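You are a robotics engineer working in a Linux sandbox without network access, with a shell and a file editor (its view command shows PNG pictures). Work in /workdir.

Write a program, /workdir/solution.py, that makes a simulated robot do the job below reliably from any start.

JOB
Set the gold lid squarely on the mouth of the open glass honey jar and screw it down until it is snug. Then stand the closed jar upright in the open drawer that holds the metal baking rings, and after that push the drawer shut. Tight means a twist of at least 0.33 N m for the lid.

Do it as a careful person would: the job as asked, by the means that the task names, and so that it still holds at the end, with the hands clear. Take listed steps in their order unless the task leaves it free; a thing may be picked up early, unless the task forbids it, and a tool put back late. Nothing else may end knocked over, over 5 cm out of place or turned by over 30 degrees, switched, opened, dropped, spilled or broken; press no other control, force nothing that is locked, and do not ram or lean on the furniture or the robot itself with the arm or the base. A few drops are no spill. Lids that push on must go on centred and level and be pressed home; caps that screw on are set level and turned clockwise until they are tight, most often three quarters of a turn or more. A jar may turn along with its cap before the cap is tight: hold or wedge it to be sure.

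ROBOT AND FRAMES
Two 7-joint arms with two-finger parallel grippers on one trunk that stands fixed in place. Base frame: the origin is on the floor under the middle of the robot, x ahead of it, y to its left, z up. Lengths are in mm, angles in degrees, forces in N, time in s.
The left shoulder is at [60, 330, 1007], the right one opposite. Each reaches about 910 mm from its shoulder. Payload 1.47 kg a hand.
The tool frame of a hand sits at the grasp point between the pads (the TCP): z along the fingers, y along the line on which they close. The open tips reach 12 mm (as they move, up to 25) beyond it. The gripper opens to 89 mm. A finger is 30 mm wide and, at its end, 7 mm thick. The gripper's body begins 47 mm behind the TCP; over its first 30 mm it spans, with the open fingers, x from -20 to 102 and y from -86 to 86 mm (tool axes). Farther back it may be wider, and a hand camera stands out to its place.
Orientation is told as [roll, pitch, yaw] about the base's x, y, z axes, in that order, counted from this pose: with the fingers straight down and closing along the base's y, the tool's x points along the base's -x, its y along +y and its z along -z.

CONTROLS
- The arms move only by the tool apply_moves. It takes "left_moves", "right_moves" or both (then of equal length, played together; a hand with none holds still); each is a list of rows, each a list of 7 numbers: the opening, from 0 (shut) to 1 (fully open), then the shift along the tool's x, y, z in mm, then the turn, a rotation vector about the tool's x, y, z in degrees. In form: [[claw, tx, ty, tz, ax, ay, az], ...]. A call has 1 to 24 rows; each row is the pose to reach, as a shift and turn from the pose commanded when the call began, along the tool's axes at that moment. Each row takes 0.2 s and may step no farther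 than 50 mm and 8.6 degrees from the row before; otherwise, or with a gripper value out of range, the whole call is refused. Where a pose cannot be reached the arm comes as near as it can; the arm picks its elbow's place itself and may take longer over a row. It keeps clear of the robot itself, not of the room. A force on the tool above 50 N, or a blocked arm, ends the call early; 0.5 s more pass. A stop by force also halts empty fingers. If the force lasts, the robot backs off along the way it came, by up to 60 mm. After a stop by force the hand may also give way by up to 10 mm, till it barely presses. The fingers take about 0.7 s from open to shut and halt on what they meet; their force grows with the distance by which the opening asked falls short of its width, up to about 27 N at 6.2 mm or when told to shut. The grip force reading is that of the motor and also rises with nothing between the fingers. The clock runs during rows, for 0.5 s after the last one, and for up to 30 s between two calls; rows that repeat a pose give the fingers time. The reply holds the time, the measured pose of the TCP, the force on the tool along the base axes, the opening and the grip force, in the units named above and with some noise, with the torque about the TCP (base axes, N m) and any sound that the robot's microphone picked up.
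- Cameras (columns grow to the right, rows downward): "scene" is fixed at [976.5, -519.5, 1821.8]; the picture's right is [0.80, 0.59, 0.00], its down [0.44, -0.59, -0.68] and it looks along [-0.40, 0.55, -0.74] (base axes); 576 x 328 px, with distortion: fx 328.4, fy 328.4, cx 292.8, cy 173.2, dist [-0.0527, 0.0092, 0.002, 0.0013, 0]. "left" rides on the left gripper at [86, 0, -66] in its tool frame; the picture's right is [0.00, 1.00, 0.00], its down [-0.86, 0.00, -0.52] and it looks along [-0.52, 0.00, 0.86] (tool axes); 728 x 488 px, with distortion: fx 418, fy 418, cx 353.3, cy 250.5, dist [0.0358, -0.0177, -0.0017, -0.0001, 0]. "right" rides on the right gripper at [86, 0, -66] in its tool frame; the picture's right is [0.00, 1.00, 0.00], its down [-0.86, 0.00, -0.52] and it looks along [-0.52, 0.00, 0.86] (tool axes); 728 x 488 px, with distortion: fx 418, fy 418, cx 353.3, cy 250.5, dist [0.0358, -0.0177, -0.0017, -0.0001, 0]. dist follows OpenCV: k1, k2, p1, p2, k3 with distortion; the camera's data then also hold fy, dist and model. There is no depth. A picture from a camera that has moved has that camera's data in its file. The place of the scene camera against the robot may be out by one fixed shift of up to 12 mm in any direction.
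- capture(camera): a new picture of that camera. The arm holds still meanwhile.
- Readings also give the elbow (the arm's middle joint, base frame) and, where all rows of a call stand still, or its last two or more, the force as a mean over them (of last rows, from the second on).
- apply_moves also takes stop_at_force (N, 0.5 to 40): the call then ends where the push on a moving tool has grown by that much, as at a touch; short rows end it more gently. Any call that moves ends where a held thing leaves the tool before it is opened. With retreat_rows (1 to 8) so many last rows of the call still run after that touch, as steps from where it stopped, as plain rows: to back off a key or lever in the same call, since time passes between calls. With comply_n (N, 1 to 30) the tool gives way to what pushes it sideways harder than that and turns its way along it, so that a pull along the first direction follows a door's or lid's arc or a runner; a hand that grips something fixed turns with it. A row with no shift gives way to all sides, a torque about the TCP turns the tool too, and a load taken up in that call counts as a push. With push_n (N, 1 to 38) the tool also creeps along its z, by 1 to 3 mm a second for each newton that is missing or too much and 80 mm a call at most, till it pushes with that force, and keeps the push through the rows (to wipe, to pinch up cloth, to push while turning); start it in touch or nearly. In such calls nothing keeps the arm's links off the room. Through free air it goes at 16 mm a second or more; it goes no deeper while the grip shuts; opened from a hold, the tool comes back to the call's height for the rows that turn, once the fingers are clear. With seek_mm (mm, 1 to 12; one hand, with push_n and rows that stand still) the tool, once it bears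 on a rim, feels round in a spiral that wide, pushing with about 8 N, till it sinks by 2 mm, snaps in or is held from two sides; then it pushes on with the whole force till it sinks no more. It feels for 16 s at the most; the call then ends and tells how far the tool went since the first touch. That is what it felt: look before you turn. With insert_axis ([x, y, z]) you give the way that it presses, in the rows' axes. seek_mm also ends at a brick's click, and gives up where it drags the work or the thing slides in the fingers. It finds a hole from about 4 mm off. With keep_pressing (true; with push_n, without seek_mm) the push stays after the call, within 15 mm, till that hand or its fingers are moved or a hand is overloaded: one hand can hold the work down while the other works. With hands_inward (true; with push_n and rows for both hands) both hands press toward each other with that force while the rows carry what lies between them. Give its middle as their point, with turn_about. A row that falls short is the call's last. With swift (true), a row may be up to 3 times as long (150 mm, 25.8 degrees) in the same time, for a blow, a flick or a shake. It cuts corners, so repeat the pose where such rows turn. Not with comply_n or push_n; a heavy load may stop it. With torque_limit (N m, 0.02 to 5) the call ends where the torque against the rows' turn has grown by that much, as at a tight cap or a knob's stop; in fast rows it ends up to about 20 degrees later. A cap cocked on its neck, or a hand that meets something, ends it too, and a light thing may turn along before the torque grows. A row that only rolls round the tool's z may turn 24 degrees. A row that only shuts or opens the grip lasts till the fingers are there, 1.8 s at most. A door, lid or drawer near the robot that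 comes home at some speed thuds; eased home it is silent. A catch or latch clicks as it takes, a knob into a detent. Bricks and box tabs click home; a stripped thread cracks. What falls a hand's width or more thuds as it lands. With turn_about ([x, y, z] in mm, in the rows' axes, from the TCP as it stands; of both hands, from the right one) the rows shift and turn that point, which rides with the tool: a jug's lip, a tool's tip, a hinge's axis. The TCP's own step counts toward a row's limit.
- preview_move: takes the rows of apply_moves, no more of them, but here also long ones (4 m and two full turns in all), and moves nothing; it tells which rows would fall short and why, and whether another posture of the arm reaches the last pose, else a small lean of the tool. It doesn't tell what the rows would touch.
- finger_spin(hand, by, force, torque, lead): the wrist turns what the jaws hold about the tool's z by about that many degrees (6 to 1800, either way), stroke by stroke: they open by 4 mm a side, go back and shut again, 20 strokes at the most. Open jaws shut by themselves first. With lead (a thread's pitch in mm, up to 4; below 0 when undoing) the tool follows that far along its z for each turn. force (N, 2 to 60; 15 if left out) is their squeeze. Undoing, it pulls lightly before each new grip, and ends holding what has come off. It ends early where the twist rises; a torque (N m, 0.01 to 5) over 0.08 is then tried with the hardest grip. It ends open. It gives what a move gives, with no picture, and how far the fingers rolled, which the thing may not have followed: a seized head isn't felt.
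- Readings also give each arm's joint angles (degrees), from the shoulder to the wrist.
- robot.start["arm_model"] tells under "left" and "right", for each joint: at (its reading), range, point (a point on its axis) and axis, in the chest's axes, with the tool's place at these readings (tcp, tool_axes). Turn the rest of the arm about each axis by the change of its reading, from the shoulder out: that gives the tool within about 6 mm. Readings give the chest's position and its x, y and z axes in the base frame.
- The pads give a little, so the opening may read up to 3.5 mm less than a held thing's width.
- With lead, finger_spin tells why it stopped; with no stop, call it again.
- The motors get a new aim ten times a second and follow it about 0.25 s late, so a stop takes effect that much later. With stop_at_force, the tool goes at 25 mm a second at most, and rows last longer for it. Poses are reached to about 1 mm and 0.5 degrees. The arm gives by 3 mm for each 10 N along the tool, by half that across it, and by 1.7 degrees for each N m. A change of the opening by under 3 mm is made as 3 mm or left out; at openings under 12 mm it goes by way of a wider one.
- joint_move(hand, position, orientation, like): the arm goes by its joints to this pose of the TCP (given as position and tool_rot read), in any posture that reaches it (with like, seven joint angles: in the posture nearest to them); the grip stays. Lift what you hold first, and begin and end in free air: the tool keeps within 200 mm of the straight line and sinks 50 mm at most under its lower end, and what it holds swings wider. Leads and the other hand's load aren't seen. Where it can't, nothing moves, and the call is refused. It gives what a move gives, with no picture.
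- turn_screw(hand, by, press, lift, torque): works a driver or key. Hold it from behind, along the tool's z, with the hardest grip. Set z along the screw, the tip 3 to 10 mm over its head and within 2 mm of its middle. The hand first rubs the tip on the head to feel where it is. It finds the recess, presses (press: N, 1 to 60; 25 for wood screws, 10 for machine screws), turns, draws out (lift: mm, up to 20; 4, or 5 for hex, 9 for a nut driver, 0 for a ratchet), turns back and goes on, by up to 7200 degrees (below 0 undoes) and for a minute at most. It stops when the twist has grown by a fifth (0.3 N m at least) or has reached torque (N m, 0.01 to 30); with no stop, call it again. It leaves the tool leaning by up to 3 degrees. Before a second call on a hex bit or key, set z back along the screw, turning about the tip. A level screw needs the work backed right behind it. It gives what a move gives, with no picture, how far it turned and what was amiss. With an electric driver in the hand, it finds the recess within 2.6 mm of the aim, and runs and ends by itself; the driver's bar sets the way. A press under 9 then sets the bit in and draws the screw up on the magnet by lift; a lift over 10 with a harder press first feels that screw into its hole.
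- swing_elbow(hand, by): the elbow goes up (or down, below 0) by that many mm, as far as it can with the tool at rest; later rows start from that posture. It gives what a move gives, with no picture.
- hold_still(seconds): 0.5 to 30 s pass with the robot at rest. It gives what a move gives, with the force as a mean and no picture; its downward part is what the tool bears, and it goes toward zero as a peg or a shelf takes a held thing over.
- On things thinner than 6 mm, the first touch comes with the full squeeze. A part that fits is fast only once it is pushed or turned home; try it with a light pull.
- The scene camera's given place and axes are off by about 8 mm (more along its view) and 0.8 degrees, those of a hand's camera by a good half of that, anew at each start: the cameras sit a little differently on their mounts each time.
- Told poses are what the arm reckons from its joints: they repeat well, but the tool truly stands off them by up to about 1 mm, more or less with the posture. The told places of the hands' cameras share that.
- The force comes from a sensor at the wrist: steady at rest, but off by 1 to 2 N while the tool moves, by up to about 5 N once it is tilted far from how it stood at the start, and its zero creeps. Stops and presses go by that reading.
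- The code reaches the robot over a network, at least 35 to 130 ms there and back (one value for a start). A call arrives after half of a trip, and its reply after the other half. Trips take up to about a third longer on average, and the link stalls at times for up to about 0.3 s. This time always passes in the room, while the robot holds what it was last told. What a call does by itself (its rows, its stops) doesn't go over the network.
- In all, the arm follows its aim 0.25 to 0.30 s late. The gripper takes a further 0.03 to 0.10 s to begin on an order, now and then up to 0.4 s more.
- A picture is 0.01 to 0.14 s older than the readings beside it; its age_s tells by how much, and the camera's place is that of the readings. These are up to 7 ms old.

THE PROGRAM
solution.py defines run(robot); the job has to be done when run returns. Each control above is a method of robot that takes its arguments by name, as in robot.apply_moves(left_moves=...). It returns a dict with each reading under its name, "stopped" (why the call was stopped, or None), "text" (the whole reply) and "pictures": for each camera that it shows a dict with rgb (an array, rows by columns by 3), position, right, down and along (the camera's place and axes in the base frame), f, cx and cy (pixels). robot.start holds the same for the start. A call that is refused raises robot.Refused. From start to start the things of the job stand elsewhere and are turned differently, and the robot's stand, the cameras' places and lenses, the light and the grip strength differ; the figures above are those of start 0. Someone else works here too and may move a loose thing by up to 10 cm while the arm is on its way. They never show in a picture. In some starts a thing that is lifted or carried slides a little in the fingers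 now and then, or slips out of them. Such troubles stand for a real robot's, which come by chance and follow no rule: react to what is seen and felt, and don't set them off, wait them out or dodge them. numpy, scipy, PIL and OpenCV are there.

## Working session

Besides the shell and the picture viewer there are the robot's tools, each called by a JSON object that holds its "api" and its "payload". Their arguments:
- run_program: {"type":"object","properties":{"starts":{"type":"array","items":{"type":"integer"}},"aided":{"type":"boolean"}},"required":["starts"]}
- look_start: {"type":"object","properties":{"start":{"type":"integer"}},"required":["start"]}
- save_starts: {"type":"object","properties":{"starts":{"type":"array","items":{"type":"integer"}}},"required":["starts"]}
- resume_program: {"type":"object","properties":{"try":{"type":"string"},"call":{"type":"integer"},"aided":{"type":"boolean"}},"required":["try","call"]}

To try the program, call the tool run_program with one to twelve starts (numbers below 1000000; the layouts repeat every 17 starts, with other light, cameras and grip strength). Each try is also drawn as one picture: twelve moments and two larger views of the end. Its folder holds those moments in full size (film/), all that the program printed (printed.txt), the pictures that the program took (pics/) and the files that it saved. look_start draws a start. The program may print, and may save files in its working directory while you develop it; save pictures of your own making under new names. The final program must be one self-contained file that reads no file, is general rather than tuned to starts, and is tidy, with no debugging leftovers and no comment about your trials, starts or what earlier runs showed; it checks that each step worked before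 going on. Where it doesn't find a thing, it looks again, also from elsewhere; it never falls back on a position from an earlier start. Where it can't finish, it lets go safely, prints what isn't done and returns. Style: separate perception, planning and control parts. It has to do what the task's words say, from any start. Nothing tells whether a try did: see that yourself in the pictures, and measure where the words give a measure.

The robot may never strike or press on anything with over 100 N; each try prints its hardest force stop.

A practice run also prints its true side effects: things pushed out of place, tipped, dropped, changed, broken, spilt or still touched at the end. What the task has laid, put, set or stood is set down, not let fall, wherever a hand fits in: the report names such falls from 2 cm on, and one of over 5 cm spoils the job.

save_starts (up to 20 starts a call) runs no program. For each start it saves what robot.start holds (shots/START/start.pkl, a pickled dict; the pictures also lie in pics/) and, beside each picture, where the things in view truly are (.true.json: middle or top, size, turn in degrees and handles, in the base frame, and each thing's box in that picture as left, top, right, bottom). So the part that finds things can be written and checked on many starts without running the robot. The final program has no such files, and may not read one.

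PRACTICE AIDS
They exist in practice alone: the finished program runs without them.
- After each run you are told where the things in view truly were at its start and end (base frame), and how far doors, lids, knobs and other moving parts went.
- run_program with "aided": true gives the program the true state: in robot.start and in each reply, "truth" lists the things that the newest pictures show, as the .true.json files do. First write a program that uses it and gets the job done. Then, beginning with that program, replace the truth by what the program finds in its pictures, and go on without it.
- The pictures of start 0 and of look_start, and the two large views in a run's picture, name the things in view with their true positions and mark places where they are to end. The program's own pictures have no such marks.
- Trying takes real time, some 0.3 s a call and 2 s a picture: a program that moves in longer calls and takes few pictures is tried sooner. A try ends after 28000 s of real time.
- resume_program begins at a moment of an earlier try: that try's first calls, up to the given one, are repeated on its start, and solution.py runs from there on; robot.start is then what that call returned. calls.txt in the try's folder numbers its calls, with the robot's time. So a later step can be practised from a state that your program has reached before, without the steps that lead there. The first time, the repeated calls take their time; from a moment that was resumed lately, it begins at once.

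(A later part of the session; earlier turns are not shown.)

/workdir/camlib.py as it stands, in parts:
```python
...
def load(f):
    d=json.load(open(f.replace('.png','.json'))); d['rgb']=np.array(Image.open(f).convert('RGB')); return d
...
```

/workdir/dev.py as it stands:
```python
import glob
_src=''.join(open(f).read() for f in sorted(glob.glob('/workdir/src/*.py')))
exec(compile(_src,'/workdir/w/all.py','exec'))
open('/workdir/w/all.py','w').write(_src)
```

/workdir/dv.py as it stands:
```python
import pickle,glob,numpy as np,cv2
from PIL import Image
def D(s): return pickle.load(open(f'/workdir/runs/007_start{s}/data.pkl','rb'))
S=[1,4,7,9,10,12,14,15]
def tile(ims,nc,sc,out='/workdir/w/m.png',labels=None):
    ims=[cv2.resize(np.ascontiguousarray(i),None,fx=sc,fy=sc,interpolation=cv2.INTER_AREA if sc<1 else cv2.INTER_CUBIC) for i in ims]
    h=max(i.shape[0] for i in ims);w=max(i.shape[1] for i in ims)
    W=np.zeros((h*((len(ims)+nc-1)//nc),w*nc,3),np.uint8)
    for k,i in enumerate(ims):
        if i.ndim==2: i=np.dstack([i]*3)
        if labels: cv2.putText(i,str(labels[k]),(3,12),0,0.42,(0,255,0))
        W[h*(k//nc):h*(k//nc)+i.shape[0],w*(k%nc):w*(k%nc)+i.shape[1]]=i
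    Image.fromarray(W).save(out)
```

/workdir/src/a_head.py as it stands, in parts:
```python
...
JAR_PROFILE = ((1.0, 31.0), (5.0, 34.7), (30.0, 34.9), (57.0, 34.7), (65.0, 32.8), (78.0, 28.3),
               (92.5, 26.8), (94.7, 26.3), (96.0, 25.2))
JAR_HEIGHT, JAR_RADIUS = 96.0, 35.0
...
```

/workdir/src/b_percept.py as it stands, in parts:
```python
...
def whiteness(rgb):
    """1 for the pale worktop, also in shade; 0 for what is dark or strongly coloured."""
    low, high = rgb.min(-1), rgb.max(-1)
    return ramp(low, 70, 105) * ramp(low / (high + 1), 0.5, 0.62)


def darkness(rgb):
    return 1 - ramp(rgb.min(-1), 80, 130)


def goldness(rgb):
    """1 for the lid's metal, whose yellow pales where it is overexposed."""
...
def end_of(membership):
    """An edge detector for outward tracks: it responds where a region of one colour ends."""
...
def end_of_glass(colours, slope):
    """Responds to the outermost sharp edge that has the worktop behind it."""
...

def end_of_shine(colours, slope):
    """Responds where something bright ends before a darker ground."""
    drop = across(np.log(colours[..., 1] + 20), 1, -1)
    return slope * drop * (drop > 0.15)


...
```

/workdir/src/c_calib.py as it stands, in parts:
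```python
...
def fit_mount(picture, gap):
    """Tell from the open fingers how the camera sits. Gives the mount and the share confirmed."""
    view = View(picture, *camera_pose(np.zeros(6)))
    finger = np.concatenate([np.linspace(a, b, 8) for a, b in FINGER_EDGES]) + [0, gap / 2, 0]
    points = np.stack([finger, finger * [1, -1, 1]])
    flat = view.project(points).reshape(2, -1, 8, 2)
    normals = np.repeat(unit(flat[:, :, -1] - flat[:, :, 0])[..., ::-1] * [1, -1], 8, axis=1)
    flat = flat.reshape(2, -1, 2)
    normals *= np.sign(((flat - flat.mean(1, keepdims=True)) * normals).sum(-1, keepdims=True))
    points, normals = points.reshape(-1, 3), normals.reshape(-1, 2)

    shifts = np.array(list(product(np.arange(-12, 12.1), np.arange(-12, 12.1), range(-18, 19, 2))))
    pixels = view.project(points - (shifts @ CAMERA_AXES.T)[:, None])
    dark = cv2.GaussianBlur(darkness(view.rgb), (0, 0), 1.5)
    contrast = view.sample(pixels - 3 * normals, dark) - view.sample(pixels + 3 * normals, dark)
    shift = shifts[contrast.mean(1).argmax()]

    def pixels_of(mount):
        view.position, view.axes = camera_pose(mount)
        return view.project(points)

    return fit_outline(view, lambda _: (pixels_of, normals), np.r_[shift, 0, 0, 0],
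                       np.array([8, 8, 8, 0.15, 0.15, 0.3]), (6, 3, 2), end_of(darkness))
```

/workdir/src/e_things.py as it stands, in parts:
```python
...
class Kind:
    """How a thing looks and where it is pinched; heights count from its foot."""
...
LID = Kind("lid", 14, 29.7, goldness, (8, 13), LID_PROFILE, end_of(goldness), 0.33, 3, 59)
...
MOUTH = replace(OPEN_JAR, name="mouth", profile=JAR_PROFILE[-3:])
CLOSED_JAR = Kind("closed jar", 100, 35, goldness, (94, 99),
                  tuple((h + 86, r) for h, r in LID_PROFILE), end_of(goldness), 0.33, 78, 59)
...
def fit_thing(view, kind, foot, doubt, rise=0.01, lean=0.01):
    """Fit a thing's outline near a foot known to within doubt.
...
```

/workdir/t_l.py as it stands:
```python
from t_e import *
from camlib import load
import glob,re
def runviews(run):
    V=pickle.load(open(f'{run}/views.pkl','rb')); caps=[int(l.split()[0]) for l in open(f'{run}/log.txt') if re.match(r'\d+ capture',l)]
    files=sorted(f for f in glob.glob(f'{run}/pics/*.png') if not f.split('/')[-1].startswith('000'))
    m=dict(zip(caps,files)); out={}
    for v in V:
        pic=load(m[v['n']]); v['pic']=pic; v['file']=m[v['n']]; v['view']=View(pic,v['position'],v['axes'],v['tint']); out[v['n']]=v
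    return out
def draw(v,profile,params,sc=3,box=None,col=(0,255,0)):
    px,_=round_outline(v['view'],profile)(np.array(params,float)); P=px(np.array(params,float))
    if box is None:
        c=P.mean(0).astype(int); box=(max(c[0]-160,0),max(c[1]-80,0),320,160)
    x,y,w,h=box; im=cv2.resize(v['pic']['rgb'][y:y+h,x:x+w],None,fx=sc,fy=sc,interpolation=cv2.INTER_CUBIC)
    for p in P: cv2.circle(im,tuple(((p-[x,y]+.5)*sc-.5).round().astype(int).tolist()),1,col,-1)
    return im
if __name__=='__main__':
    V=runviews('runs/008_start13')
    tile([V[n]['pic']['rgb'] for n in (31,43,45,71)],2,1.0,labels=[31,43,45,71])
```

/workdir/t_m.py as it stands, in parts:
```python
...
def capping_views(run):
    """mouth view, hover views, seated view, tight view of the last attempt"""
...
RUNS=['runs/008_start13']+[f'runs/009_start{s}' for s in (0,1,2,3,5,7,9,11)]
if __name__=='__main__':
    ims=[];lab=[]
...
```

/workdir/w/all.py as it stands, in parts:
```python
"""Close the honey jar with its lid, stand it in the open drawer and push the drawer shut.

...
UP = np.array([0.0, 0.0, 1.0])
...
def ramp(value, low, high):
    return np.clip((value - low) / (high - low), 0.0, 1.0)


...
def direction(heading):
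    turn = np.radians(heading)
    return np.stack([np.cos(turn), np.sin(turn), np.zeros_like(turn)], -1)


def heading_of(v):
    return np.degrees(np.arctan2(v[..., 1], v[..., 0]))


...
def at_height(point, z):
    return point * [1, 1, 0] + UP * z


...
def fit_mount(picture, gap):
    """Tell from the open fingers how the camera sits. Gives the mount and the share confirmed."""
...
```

View /workdir/w/m.png

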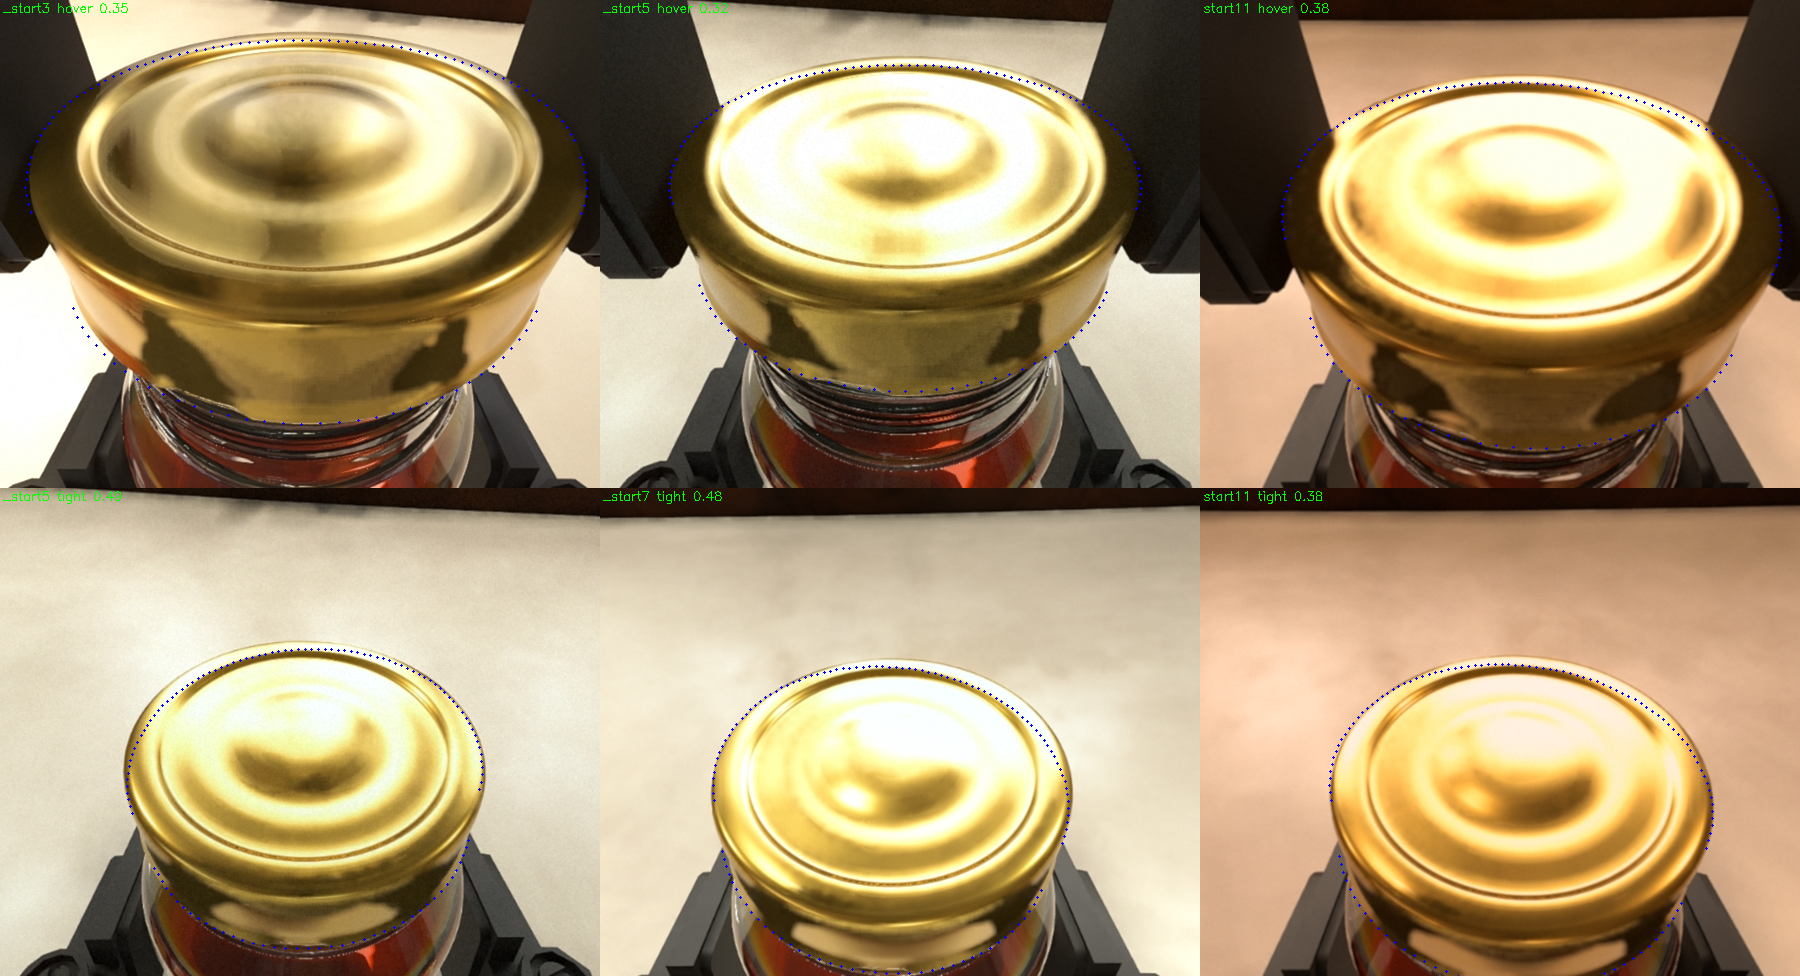

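```bash
cd /workdir && python3 - <<'E'
def sub(f,a,b):
    s=open(f).read(); assert s.count(a)==1,(f,a,s.count(a)); open(f,'w').write(s.replace(a,b))
sub('src/b_percept.py','''def end_of_shine(''','''def end_of_metal(colours, slope):
    """Seen from close by, the lid's rim glares: before the worktop only its thin edge shows."""
    before_worktop = whiteness(colours[:, -6:]).mean(1, keepdims=True) > 0.7
    return np.where(before_worktop, end_of_glass(colours, slope), end_of(goldness)(colours, slope))


def end_of_shine(''')
sub('src/e_things.py','''CLOSED_JAR = Kind(''','''NEAR_LID = replace(LID, detector=end_of_metal)
CLOSED_JAR = Kind(''')
E
cat > t_m2.py <<'E'
from t_m import *
import dev
RS=[capping_views(r) for r in RUNS]
def report(LIDK,MK,show=False):
    ims=[];rows=[]
    for R in RS:
        v=R['mouth']; hd=heading_of(v['R'][:,1])+90; A=np.array([direction(hd),direction(hd+90),UP])
        foot,_,sm=fit_thing(v['view'],MK,at_height(R['foot'],910),4,rise=.5)
        row=[*(A@(foot-at_height(v['tr']['honey jar'],910))),sm]
        for key,z in (('hover',104),('seated',89),('tight',86)):
            v=R[key][-1] if key=='hover' else R[key]
            f,l,s=fit_thing(v['view'],LIDK,foot+UP*z,6,rise=3,lean=4)
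            d=A@(f-foot)
            if key=='hover': d=A@(f-foot-(v['tr']['lid']-v['tr']['honey jar']))-UP*41   # rough
            elif key=='seated': d-=UP*89
            else: d-=UP*86
            row+=[*d,*(A[:2,:2]@l),s]
            if key!='seated': ims.append(draw(v,LIDK.profile,[*f,*l],sc=1,box=(60,0,600,488),col=(0,0,255)))
        rows.append(row)
    rows=np.array(rows); np.set_printoptions(precision=1)
    print('mouth(fwd,left,z,share) | hover, seated, tight (fwd,left,z,roll,pitch,share)')
    for r in [*rows,rows.mean(0),rows.std(0)]: print(' | '.join(' '.join(f'{x:5.1f}' for x in r[a:b-1])+f' {r[b-1]:.2f}' for a,b in ((0,4),(4,10),(10,16),(16,22))))
    if show: tile([ims[i] for i in (8,10,16,11,13,17)],3,1)
if __name__=='__main__': report(NEAR_LID,MOUTH,True)
E
python3 t_m2.py
```

```text
mouth(fwd,left,z,share) | hover, seated, tight (fwd,left,z,roll,pitch,share)
 -0.5   0.2   1.6 0.55 |   0.7   0.4  -1.2   0.3   0.1 0.73 |   0.8   0.2  -0.9  -0.0   0.6 0.65 |   0.4   0.8  -0.7   0.1   0.6 0.70
 -0.7  -0.5   0.8 0.53 |   1.1   0.3  -0.6   0.0   0.5 0.72 |   0.4   0.3  -0.7  -0.0   0.7 0.78 |   0.5  -0.2  -0.6   0.3   0.9 0.81
 -1.0   0.5   1.2 0.58 |   1.4   0.1  -1.2  -0.3   0.8 0.68 |   0.8  -0.0  -1.1  -0.1   0.6 0.65 |   0.8   0.3  -1.1  -0.1   0.8 0.85
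 -0.8   0.3   1.4 0.53 |   1.3  -0.3  -0.8   0.5   0.4 0.76 |   1.4  -0.1  -1.2   0.4   1.0 0.72 |   1.4  -0.5  -1.0   0.3   1.4 0.73
 -0.3   0.3   0.8 0.62 |   1.3  -0.1  -0.5  -0.1  -0.1 0.74 |   0.4  -0.2  -0.7   0.0   0.7 0.78 |   0.3  -1.0  -0.5  -0.0   0.7 0.85
 -0.9  -1.2   1.5 0.56 |   1.3   0.3  -0.9   0.1   0.2 0.67 |   1.3   0.3  -1.3  -0.0   0.4 0.71 |   1.5   0.2  -1.1  -0.0   0.6 0.77
 -1.0  -0.4   0.3 0.56 |   0.7  -0.8  -0.7   0.2   0.5 0.76 |  -0.2  -0.1  -1.0   0.3   1.2 0.56 |  -0.2  -0.0  -0.8   0.4   1.3 0.71
 -1.7  -0.6   0.5 0.52 |   1.7  -0.6  -1.3   0.7   0.2 0.73 |   0.9  -0.3  -1.4   0.3   0.6 0.65 |   0.9  -0.2  -1.1   0.1   0.8 0.78
 -0.7   0.1   0.8 0.55 |   0.6  -0.0  -0.5  -0.3   0.5 0.63 |   0.8   0.1  -1.0   0.1   1.0 0.54 |   1.0  -0.3  -0.9  -0.0   1.1 0.67
 -0.8  -0.1   1.0 0.56 |   1.1  -0.1  -0.9   0.1   0.4 0.71 |   0.7   0.0  -1.0   0.1   0.8 0.67 |   0.7  -0.1  -0.9   0.1   0.9 0.77
  0.4   0.5   0.4 0.03 |   0.3   0.4   0.3   0.3   0.3 0.04 |   0.5   0.2   0.2   0.2   0.2 0.08 |   0.5   0.5   0.2   0.2   0.3 0.06
```

View /workdir/w/m.png

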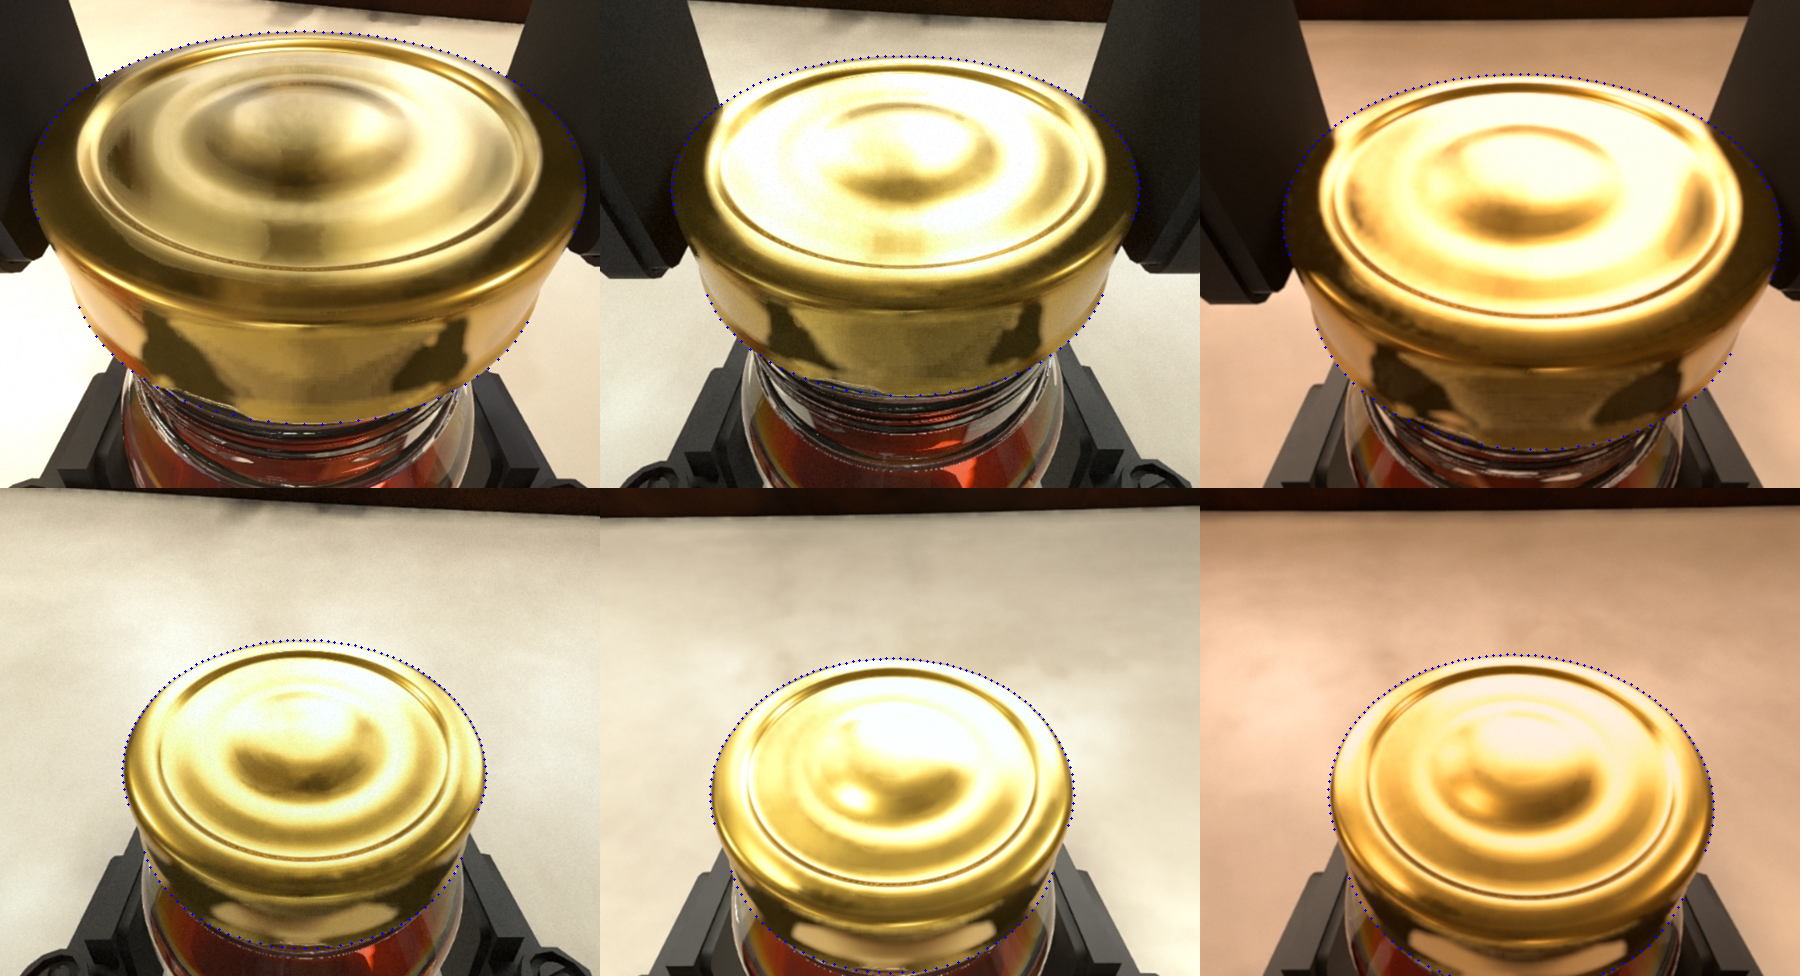

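```bash
cd /workdir && cat > t_m3.py <<'E'
from t_m2 import *
import io,contextlib
for prof in (((92.5,27.3),(94.7,26.8),(96,25.7)),((92.5,27.5),(94.7,26.9),(96,25.6)),((91,27.6),(94.7,26.8),(96,25.6)),((92.5,27.0),(94.7,26.9),(96,25.7))):
    b=io.StringIO()
    with contextlib.redirect_stdout(b): report(NEAR_LID,replace(MOUTH,profile=prof))
    print(prof); print('\n'.join(b.getvalue().split('\n')[-3:-1]))
ims=[]
for R in RS[1:7]:
    v=R['mouth']; K=replace(MOUTH,profile=((92.5,27.3),(94.7,26.8),(96,25.7))); f,l,s=fit_thing(v['view'],K,at_height(R['foot'],910),4,rise=.5)
    ims.append(draw(v,K.profile,[*f,*l],sc=1.3,box=(130,120,450,330)))
tile(ims,3,1)
E
python3 t_m3.py
```

```text
((92.5, 27.3), (94.7, 26.8), (96, 25.7))
 -0.1  -0.2   0.2 0.55 |   0.4  -0.1  -0.0   0.1   0.4 0.71 |  -0.0   0.0  -0.2   0.1   0.7 0.67 |  -0.0  -0.1  -0.0   0.1   0.9 0.76
  0.5   0.5   0.4 0.03 |   0.3   0.4   0.3   0.3   0.3 0.03 |   0.5   0.2   0.3   0.2   0.2 0.08 |   0.5   0.5   0.2   0.2   0.3 0.07
((92.5, 27.5), (94.7, 26.9), (96, 25.6))
  0.5  -0.2  -0.1 0.56 |  -0.2  -0.1   0.3   0.1   0.4 0.71 |  -0.6   0.0   0.1   0.1   0.8 0.67 |  -0.6  -0.1   0.3   0.1   0.9 0.77
  0.4   0.6   0.6 0.04 |   0.4   0.4   0.3   0.3   0.3 0.04 |   0.6   0.2   0.3   0.2   0.2 0.07 |   0.7   0.4   0.3   0.2   0.3 0.06
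((91, 27.6), (94.7, 26.8), (96, 25.6))
  0.4  -0.2  -0.0 0.58 |  -0.1  -0.1   0.2   0.1   0.4 0.72 |  -0.5   0.0   0.0   0.1   0.8 0.67 |  -0.5  -0.1   0.2   0.1   0.9 0.77
  0.6   0.6   0.4 0.05 |   0.4   0.4   0.3   0.3   0.3 0.03 |   0.3   0.2   0.2   0.2   0.3 0.08 |   0.4   0.4   0.3   0.2   0.3 0.07
((92.5, 27.0), (94.7, 26.9), (96, 25.7))
 -0.2  -0.1   0.2 0.53 |   0.5  -0.1  -0.1   0.1   0.4 0.71 |   0.1  -0.0  -0.3   0.1   0.8 0.67 |   0.1  -0.1  -0.1   0.1   0.9 0.77
  0.4   0.5   0.4 0.03 |   0.4   0.4   0.3   0.3   0.3 0.03 |   0.5   0.2   0.2   0.2   0.3 0.08 |   0.5   0.5   0.2   0.2   0.3 0.07
```

View /workdir/w/m.png

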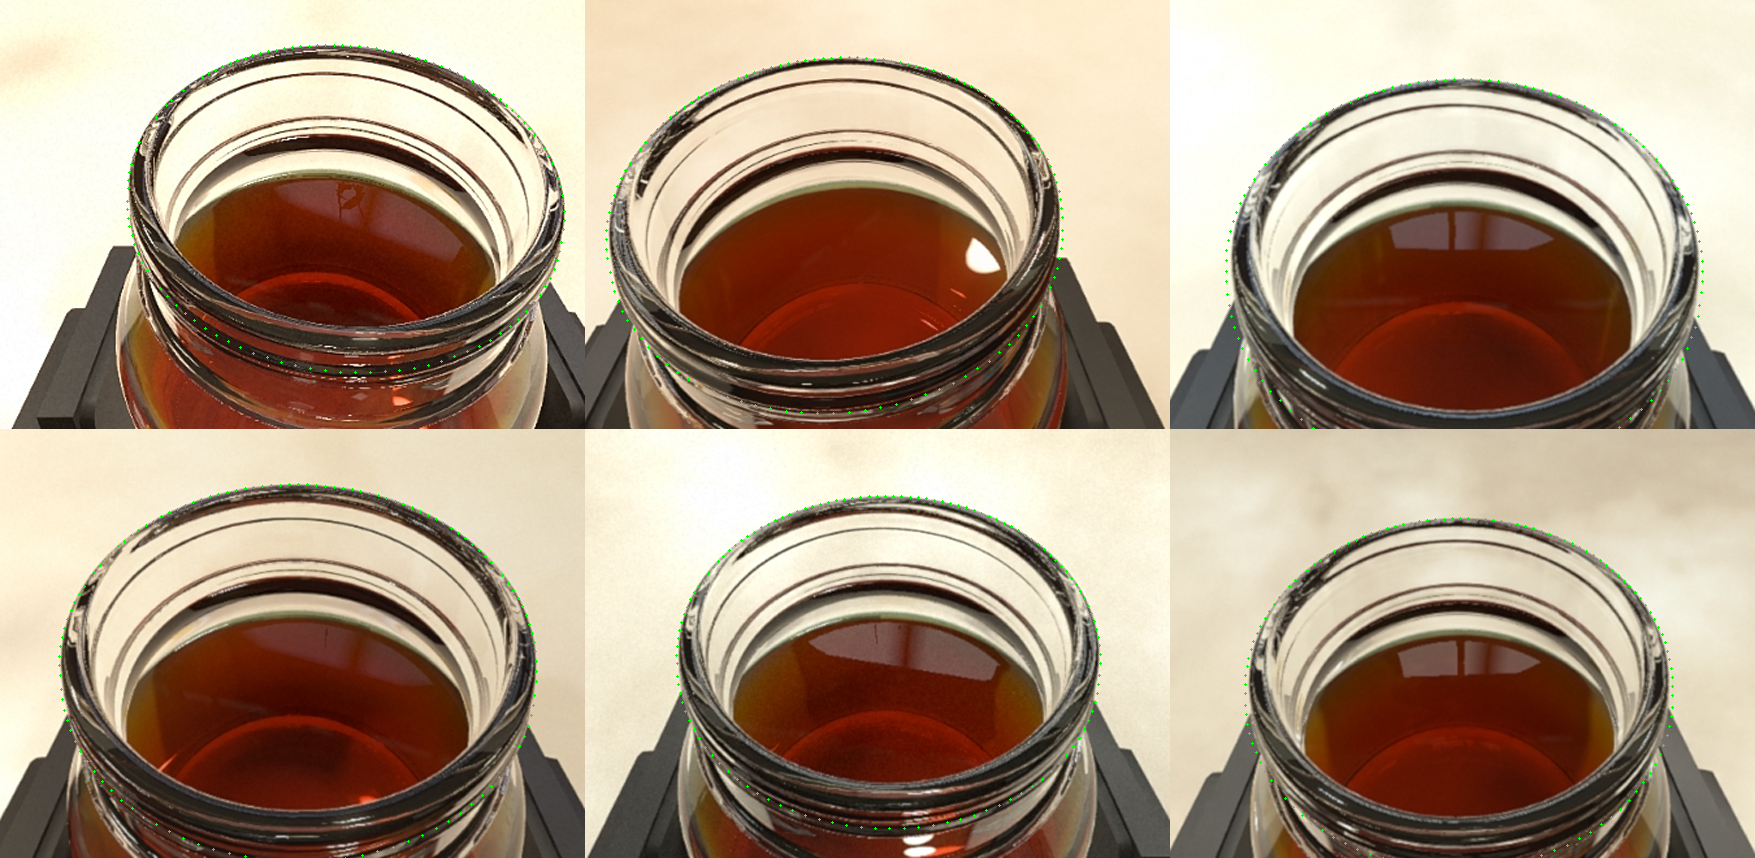

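```bash
cd /workdir && sed -i 's/(92.5, 26.8), (94.7, 26.3), (96.0, 25.2))/(92.5, 27.35), (94.7, 26.85), (96.0, 25.7))/' src/a_head.py && for s in 5 7; do grep -B3 -A3 REFUSED runs/009_start$s/log.txt | cut -c1-420; echo; done; grep -h thud runs/009_start*/log.txt | cut -c1-60; cat > t_m4.py <<'E'
from t_m import *
ims=[]
for r in RUNS[1:]:
    V=runviews(r); L=open(f'{r}/log.txt').read().split('\n'); i=[k for k,l in enumerate(L) if l.startswith('## stowed')][0]
    m=re.match(r'(\d+) capture \w+ (.*)',L[i-1]); v=V[int(m[1])]; tr=at_height(np.array(ast.literal_eval(m[2])[0][1]),739)
    f,l,s=fit_thing(v['view'],STOWED_JAR,tr+[1,-1,0],6,rise=1); print(r,(f-tr).round(1),s)
    ims.append(draw(v,STOWED_JAR.profile,[*f,*l],sc=1.4,col=(0,0,255)))
tile(ims,4,1)
E
python3 t_m4.py
```

```text
22 t44.1 apply l p[447.3, 347.9, 1104.7] r[-0.1, 25.1, -177.7] F[0.1, -0.4, 0.6] T0.02 g88.8 q[-4, -37, 1, 136, 1, 56, -1]  
23 t45.1 apply l p[447.5, 347.9, 1130.1] r[-0.1, 25.1, -177.7] F[0.3, 0.2, 0.1] T-0.01 g88.8 q[-4, -37, 1, 132, 1, 60, -1]  
24 t46.7 joint l p[388.5, 519.9, 1200.6] r[0.1, 0.1, -150.1] F[0.0, -0.2, 0.3] T0.0 g88.8 q[-31, -14, 1, 92, 0, 101, 0]  
joint_move REFUSED it found no way there; nothing moved {'hand': 'right', 'position': [438.497593103201, 264.4065815517614, 1130.0], 'orientation': [2.5444437451708134e-14, 77.00000000000001, -122.49043285022398], 'like': [57.47714205974997, 16.806883166730017, 0.014736118084717257, 113.17720166881529, -0.02225521545782385, -26.98934075377358, 0.014322947560538393]}
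## Trouble: joint_move was refused: it found no way there; nothing moved.
25 t51.1 joint r p[438.6, 265.3, 1130.1] r[-0.7, 76.8, -123.1] F[0.0, 0.1, 0.2] T-0.02 g88.8 q[59, 17, -2, 113, -1, -27, 1]  
26 t52.9 apply r p[439.8, 264.4, 976.3] r[1.5, 77.1, -121.0] F[0.3, -0.2, 0.3] T0.03 g88.8 q[58, 35, -1, 115, 0, -48, 0]  

14 t26.0 joint r p[772.7, -133.8, 1136.7] r[-0.4, 70.1, -134.8] F[-1.7, 6.6, 2.0] T-0.81 g88.9 q[6, 21, 5, 87, 80, 33, -94]  
15 t27.2 apply r p[831.2, -119.6, 1135.9] r[1.0, 69.9, -133.9] F[-1.7, 6.4, 1.8] T-0.79 g88.9 q[8, 35, 3, 69, 72, 33, -84]  
16 capture right [('honey jar', [712.0, 210.0, 958.0], 0, 24.0), ('lid', [537.0, 354.0, 917.0], 0, -135.0)]
joint_move REFUSED it found no way there; nothing moved {'hand': 'right', 'position': [246.70315624663323, 385.8291992816427, 1136.7841152245805], 'orientation': [0.0, 70.0, -134.6481536894198], 'like': [82.28607042837666, 21.341789657609542, -1.6619159342957417, 87.1786084181678, -80.92237280332998, 33.189478180748196, 93.49594756169724]}
## Trouble: joint_move was refused: it found no way there; nothing moved.
17 t30.2 joint r p[388.5, -520.3, 1200.0] r[0.0, 0.3, 150.1] F[-0.2, 0.1, 0.0] T0.0 g88.9 q[-30, -14, 0, 93, 0, 101, 0]  
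18 t32.4 joint l p[297.6, 571.0, 1132.1] r[0.1, 50.0, -134.5] F[0.2, -0.6, 0.6] T0.06 g88.9 q[-45, -66, 0, 159, -1, 37, 1]  

111 t216.5 apply r p[773.9, -150.4, 827.7] r[0.3, 59.9, -134
146 t273.1 apply r p[485.0, -552.4, 834.9] r[-0.6, 45.2, 179
117 t217.4 apply r p[703.2, -78.7, 827.2] r[0.0, 59.9, -134.
122 t226.4 apply r p[697.5, -12.7, 835.6] r[0.2, 45.0, -134.
178 t351.1 apply r p[769.2, -85.8, 828.3] r[-0.3, 60.1, -135
109 t219.7 apply r p[775.1, -79.8, 827.2] r[0.2, 60.0, -134.
130 t248.1 apply r p[703.2, -79.8, 827.4] r[0.0, 60.2, -135.
170 t311.7 apply r p[775.0, -150.7, 827.6] r[0.7, 60.2, -134
runs/009_start0 [-1.8  0.2 -4. ] 0.9016393442622951
runs/009_start1 [  3.2   0.  -11.5] 0.5166666666666667
runs/009_start2 [ 0.7 -0.5 -1.5] 0.9166666666666666
runs/009_start3 [-0.8  0.4 -4.7] 0.9016393442622951
runs/009_start5 [ 2.2  2.6 -8.8] 0.525
runs/009_start7 [ 0.   0.2 -2.9] 0.9918032786885246
runs/009_start9 [-1.7 -0.  -6. ] 0.8934426229508197
runs/009_start11 [ 0.1  1.3 -2.6] 0.9098360655737705
```

View /workdir/w/m.png

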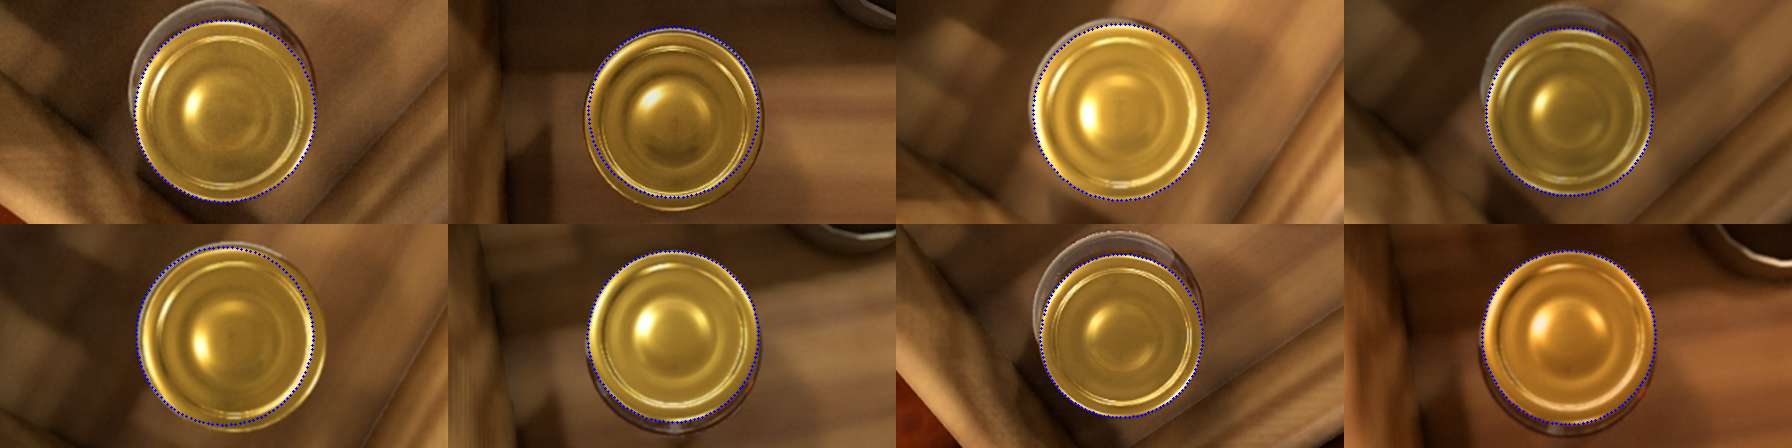

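```bash
cd /workdir && cat > t_c2.py <<'E'
from t_m import *
ims=[];lab=[]
for r in RUNS[1:]:
    caps=[(int(l.split()[0]),l.split()[2]) for l in open(f'{r}/log.txt') if re.match(r'\d+ capture',l)]
    files=sorted(f for f in glob.glob(f'{r}/pics/*.png') if not f.split('/')[-1].startswith('000'))
    L=open(f'{r}/log.txt').read().split('\n'); out=[]
    for (n,side),f in zip(caps,files):
        prev=[l for l in L if l.startswith(f'{n-1} t')]
        if not prev or float(prev[0].split('r[')[1].split(',')[1])<45: break
        pic=load(f); m,sh=fit_mount(pic,88.8); out.append(f'{side[0]}{sh:.2f} {m.round(1)}')
        if sh<0.7: ims.append(pic['rgb']); lab.append(f'{r[-7:]} {n} {sh:.2f}')
    print(r,*out,sep='\n   ')
tile(ims[:8],4,0.6,labels=lab)
E
python3 t_c2.py
```

```text
runs/009_start0
   l0.88 [-4.4  4.7  6.4  0.1 -0.1  0.1]
   r0.91 [-6.5  2.1 -1.8  0.   0.2 -0.3]
runs/009_start1
   l0.88 [ 4.7  0.3  0.3  0.1 -0.3  0.3]
   r0.88 [ 2.   0.3  3.1 -0.1 -0.4 -0. ]
runs/009_start2
   l0.88 [-2.3 -1.4 -0.3  0.1  0.   0.1]
   r0.59 [ 0.2 -3.8  3.2  0.2 -0.  -0.3]
   r0.84 [-0.6 -3.8  3.   0.3  0.3 -0.2]
runs/009_start3
   l0.94 [ 1.   1.7 -8.2  0.1  0.2  0.5]
   r0.88 [-0.9 -0.7  2.8 -0.1  0.1  0. ]
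runs/009_start5
   l0.84 [-2.5  0.2  8.2  0.1  0.1 -0.7]
   r0.91 [-1.7 -0.7 -4.5  0.1  0.   0.3]
runs/009_start7
   l0.86 [-2.8  1.   3.8  0.1  0.2  0.1]
   r0.44 [ 0.4 -4.3 -1.8  0.  -0.   0.4]
   r0.56 [-0.4 -3.6 -2.1  0.3  0.2  0.2]
   r0.69 [ 0.2 -4.1 -1.8  0.2  0.1  0.4]
   r0.45 [  0.1 -11.   -5.8   0.1   0.1   0.3]
   l0.78 [-2.6  1.   3.8  0.1  0.1  0.1]
   r0.58 [ 0.4 -4.2 -1.7  0.1 -0.   0.4]
   r0.53 [-0.2 -3.8 -1.9  0.2  0.2  0.3]
   r0.80 [ 0.4 -4.1 -1.8  0.2 -0.   0.4]
runs/009_start9
   l0.97 [ -5.1   2.5 -11.5  -0.1   0.2   0. ]
   r0.91 [ 0.5 -3.6 -9.5 -0.  -0.2  0.3]
runs/009_start11
   l0.81 [-2.1 -1.3  9.9  0.2  0.1  0.1]
   r0.55 [-2.9 -2.9  0.7  0.2 -0.5 -0.8]
   r0.44 [ -3.9 -10.9  -3.4  -0.    0.2   0.6]
   r0.77 [-3.8 -4.   0.5  0.1  0.  -0.1]
```

View /workdir/w/m.png

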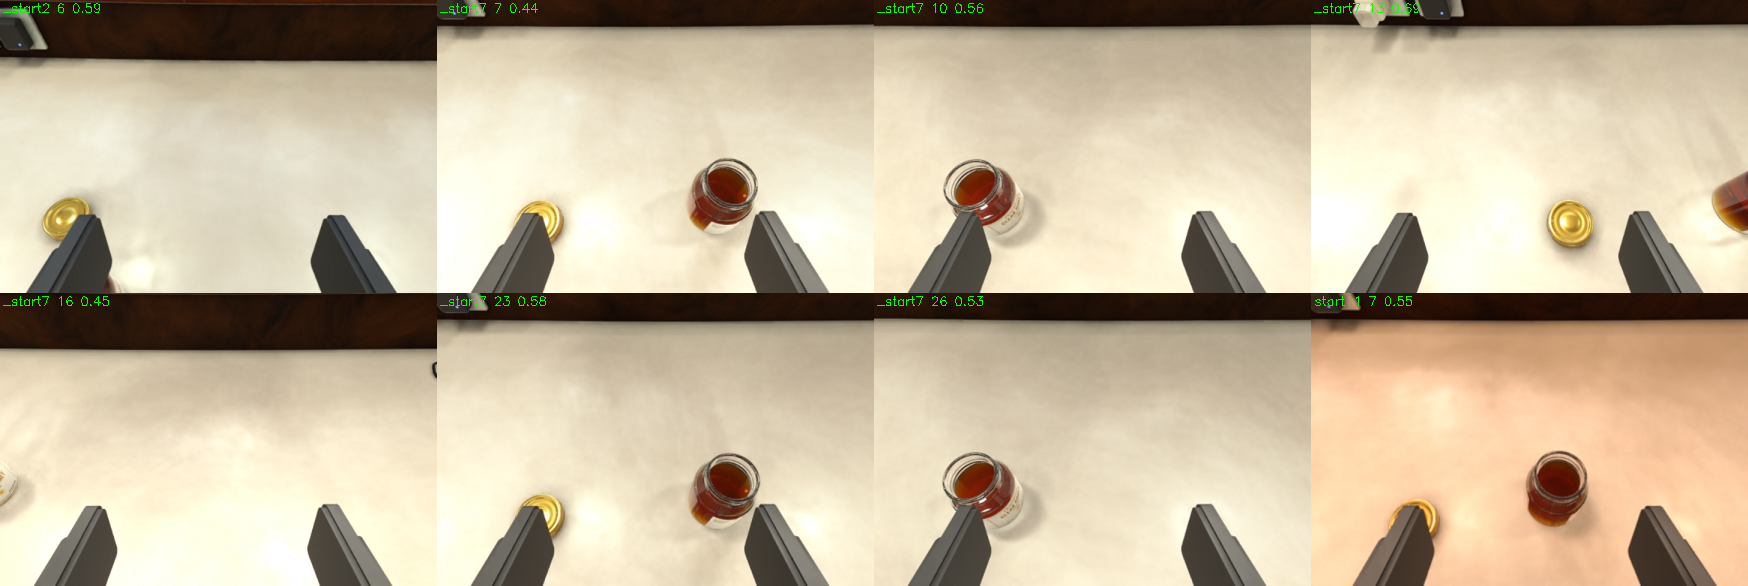

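```bash
cd /workdir && grep -n darkness src/*.py; python3 - <<'E'
def sub(f,a,b):
    s=open(f).read(); assert s.count(a)==1,(f,a,s.count(a)); open(f,'w').write(s.replace(a,b))
sub('src/b_percept.py','''def darkness(rgb):
    return 1 - ramp(rgb.min(-1), 80, 130)


''','')
sub('src/c_calib.py','''    shifts = np.array(list(''','''    ground = np.percentile(view.rgb.max(-1), 70)

    def darkness(rgb):
        return 1 - ramp(rgb.max(-1) / ground, 0.6, 0.78)

    shifts = np.array(list(''')
E
python3 t_c2.py; python3 - <<'E'
from t_e import *
for s in S:
    X=D(s); old=pickle.load(open(f'w/mount{s}.pkl','rb'))
    for side in SIDES:
        r=sorted(((*fit_mount(x['pic'],x['gap'])[::-1],x['tag']) for x in X if x['side']==side and x['tag'] in('white','lidfar','jar')),key=lambda a:-a[0])
        print(s,side,[f'{t}{sh:.2f}:{np.abs(m-old[side][0])[:3].max():.1f}' for sh,m,t in r])
E
```

```text
src/b_percept.py:57:def darkness(rgb):
src/c_calib.py:22:    dark = cv2.GaussianBlur(darkness(view.rgb), (0, 0), 1.5)
src/c_calib.py:31:                       np.array([8, 8, 8, 0.15, 0.15, 0.3]), (6, 3, 2), end_of(darkness))
runs/009_start0
   l0.88 [-4.4  4.7  6.4  0.1 -0.1  0.1]
   r0.91 [-6.5  2.1 -1.8  0.   0.2 -0.3]
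runs/009_start1
   l0.88 [ 4.7  0.3  0.3  0.1 -0.3  0.3]
   r0.88 [ 2.   0.3  3.1 -0.1 -0.4 -0. ]
runs/009_start2
   l0.88 [-2.3 -1.4 -0.3  0.1  0.   0.1]
   r0.75 [-0.4 -3.9  3.   0.2  0.2 -0.2]
   r0.84 [-0.6 -3.8  3.   0.3  0.3 -0.2]
runs/009_start3
   l0.94 [ 1.   1.7 -8.2  0.1  0.2  0.5]
   r0.88 [-0.9 -0.7  2.8 -0.1  0.1  0. ]
runs/009_start5
   l0.84 [-2.5  0.1  8.2  0.1  0.1 -0.7]
   r0.91 [-1.7 -0.7 -4.5  0.1  0.   0.3]
runs/009_start7
   l0.88 [-2.8  1.   3.8  0.1  0.2  0.1]
   r0.81 [ 0.6 -4.1 -1.9  0.1 -0.1  0.4]
   r0.69 [ 0.6 -4.1 -1.9  0.1 -0.1  0.4]
   r0.84 [ 0.4 -4.1 -1.9  0.2 -0.   0.4]
   r0.84 [ 0.5 -3.9 -1.9  0.2 -0.1  0.4]
   l0.88 [-2.7  0.9  3.8  0.1  0.2  0.1]
   r0.81 [ 0.6 -4.2 -1.8  0.1 -0.1  0.5]
   r0.67 [ 0.5 -4.1 -1.9  0.1 -0.1  0.4]
   r0.84 [ 0.5 -4.1 -1.9  0.2 -0.1  0.4]
runs/009_start9
   l0.97 [ -5.1   2.5 -11.5  -0.1   0.2   0. ]
   r0.91 [ 0.5 -3.6 -9.5 -0.  -0.2  0.3]
runs/009_start11
   l0.81 [-2.1 -1.3  9.9  0.2  0.1  0.1]
   r0.69 [-3.7 -4.   0.5  0.  -0.  -0.1]
   r0.73 [-3.5 -3.9  0.5  0.1 -0.1 -0.1]
   r0.84 [-3.9 -4.   0.5  0.1  0.1 -0.1]
1 left ['lidfar0.88:0.0', 'jar0.44:0.4', 'jar0.44:0.5', 'jar0.44:0.5']
1 right ['white0.84:0.0']
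4 left ['jar0.91:0.0', 'jar0.91:0.0', 'jar0.91:0.0', 'lidfar0.45:0.2']
4 right ['white0.81:0.0']
7 left ['jar0.88:0.0', 'jar0.88:0.1', 'jar0.80:0.1', 'lidfar0.42:0.3']
7 right ['white0.84:0.1']
9 left ['lidfar0.48:0.2', 'jar0.48:0.3', 'jar0.48:0.3', 'jar0.48:0.3']
9 right ['white0.88:0.0']
10 left ['jar0.88:0.0', 'jar0.88:0.0', 'jar0.84:0.1', 'lidfar0.44:0.1']
10 right ['white0.88:0.0']
12 left ['jar0.88:0.1', 'jar0.88:0.0', 'jar0.88:0.0', 'lidfar0.41:0.6']
12 right ['white0.84:0.0']
14 left ['lidfar0.42:0.5', 'jar0.42:0.5', 'jar0.42:0.5', 'jar0.42:0.5']
14 right ['white0.91:0.0']
15 left ['jar0.69:0.2', 'jar0.48:0.5', 'lidfar0.42:0.9', 'jar0.42:0.9']
15 right ['white0.88:0.0']
```

```bash
cd /workdir && python3 - <<'E'
import re,ast,glob
for f in sorted(glob.glob('runs/00[89]*/log.txt')):
    seq={}
    for l in open(f):
        m=re.match(r'(\d+) capture \w+ (.*)',l)
        if m:
            for t in ast.literal_eval(m[2]):
                s=seq.setdefault(t[0],[])
                if t[1][2] in(958,917) and (not s or max(abs(a-b) for a,b in zip(s[-1][1],t[1]))>3): s.append((m[1],t[1][:2]))
    print(f[5:-8],{k[:3]:' '.join(f'{n}:{int(p[0])},{int(p[1])}' for n,p in v) for k,v in seq.items()})
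E
for s in 0 2 3 9; do grep -h '^## turn' runs/009_start$s/log.txt | awk '{printf "%s:%s ",$3,$4}'; echo; done;  grep -h -B12 -A3 'seat -5' runs/009_start7/log.txt | cut -c1-170
```

```text
008_start13 {'hon': '3:600,172', 'lid': '3:537,354'}
009_start0 {'hon': '3:646,410 28:406,368', 'lid': '7:608,283'}
009_start1 {'hon': '3:560,-130 39:596,-300 121:600,-295', 'lid': '6:680,-80 54:595,-20'}
009_start11 {'hon': '3:682,253 34:600,175', 'lid': '3:537,354'}
009_start2 {'hon': '3:509,298 34:617,224', 'lid': '3:537,424'}
009_start3 {'hon': '3:587,241 27:424,423', 'lid': '3:608,354'}
009_start5 {'hon': '3:735,380 27:495,350', 'lid': '6:679,283'}
009_start7 {'hon': '3:712,210 50:598,172', 'lid': '3:537,354'}
009_start9 {'hon': '3:727,38 28:696,56 47:425,351 123:428,366 140:435,347', 'lid': '7:608,283'}
36:0.01 106:0.06 176:0.03 245:0.01 248:0.16 251:0.24 254:0.29 257:0.35 260:0.44 263:0.51 
35:0.04 105:0.04 175:0.05 244:0.11 247:-0.14 249:0.21 252:0.25 255:0.36 258:0.39 260:0.46 
34:0.03 104:0.03 174:0.03 244:0.04 247:-0.15 249:0.17 252:0.27 255:0.33 258:0.39 261:0.43 264:0.54 
35:0.06 105:0.07 175:0.06 244:0.09 248:-0.08 250:0.24 253:0.31 256:0.33 259:0.44 261:0.47 
59 capture left [('honey jar', [598.0, 172.0, 958.0], 0, 19.0), ('lid', [537.0, 354.0, 917.0], 0, -135.0)]
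60 t103.9 apply l p[537.7, 353.0, 933.0] r[0.2, 0.1, -177.0] F[-0.1, -0.2, -0.1] T0.0 g88.9 q[-16, 4, 13, 119, -1, 58, 1] {'stop_at_force': 7.0} 
61 capture left [('honey jar', [598.0, 172.0, 958.0], 0, 19.0), ('lid', [537.0, 354.0, 917.0], 0, -135.0)]
## reach lid [ 0.6 -0.4  0. ] [-0.6  0.5 -0. ] 0.77
62 t105.0 apply l p[538.0, 354.2, 933.4] r[0.2, 0.2, -176.9] F[0.2, -0.2, -0.1] T0.01 g88.9 q[-16, 4, 13, 118, -1, 58, 1]  
63 t106.8 apply l p[538.0, 353.8, 933.5] r[-0.1, 0.0, -177.3] F[0.1, -0.2, -0.2] T-0.01 g59.3 q[-16, 4, 13, 118, -1, 58, 1]  
64 t108.8 apply l p[537.1, 353.9, 1032.8] r[-0.1, 0.0, -177.3] F[0.1, -0.2, -0.2] T-0.02 g59.3 q[-15, 0, 12, 106, 0, 74, 0]  
65 t111.1 apply l p[522.2, 251.7, 1037.2] r[0.1, -0.4, -136.8] F[0.0, -0.2, 0.0] T0.0 g59.3 q[-10, -2, 19, 108, 1, 75, 52]  
66 t113.3 apply l p[597.8, 172.2, 1038.2] r[0.3, 0.4, -136.8] F[0.0, -0.1, 0.0] T0.0 g58.9 q[-2, 17, 22, 85, -7, 79, 64]  
67 capture right [('honey jar', [598.0, 172.0, 958.0], 0, 19.0), ('lid', [597.0, 172.0, 1022.0], 1, -88.0)]
## lid [ 0.08 -0.02 -0.61] [-0.5  2.2] 0.48
68 t116.0 apply l p[597.2, 171.8, 1029.2] r[-0.3, 0.0, -136.8] F[0.0, -0.1, 0.0] T-0.01 g58.9 q[-2, 18, 22, 86, -7, 78, 64] {'stop_at_force': 3.0} ["stopped in row 9 (lef
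## seat -5.39 [ 0.  -0.1  0. ]
69 t117.0 apply l p[597.8, 172.4, 1038.0] r[-0.3, 0.0, -136.8] F[-0.1, -0.2, -0.3] T-0.02 g58.9 q[-1, 18, 22, 84, -7, 80, 64]  
70 capture right [('honey jar', [598.0, 172.0, 958.0], 0, 19.0), ('lid', [597.0, 172.0, 1022.0], 0, -88.0)]
## lid [ 0.17  0.3  -0.55] [-0.5  2.9] 0.48
```

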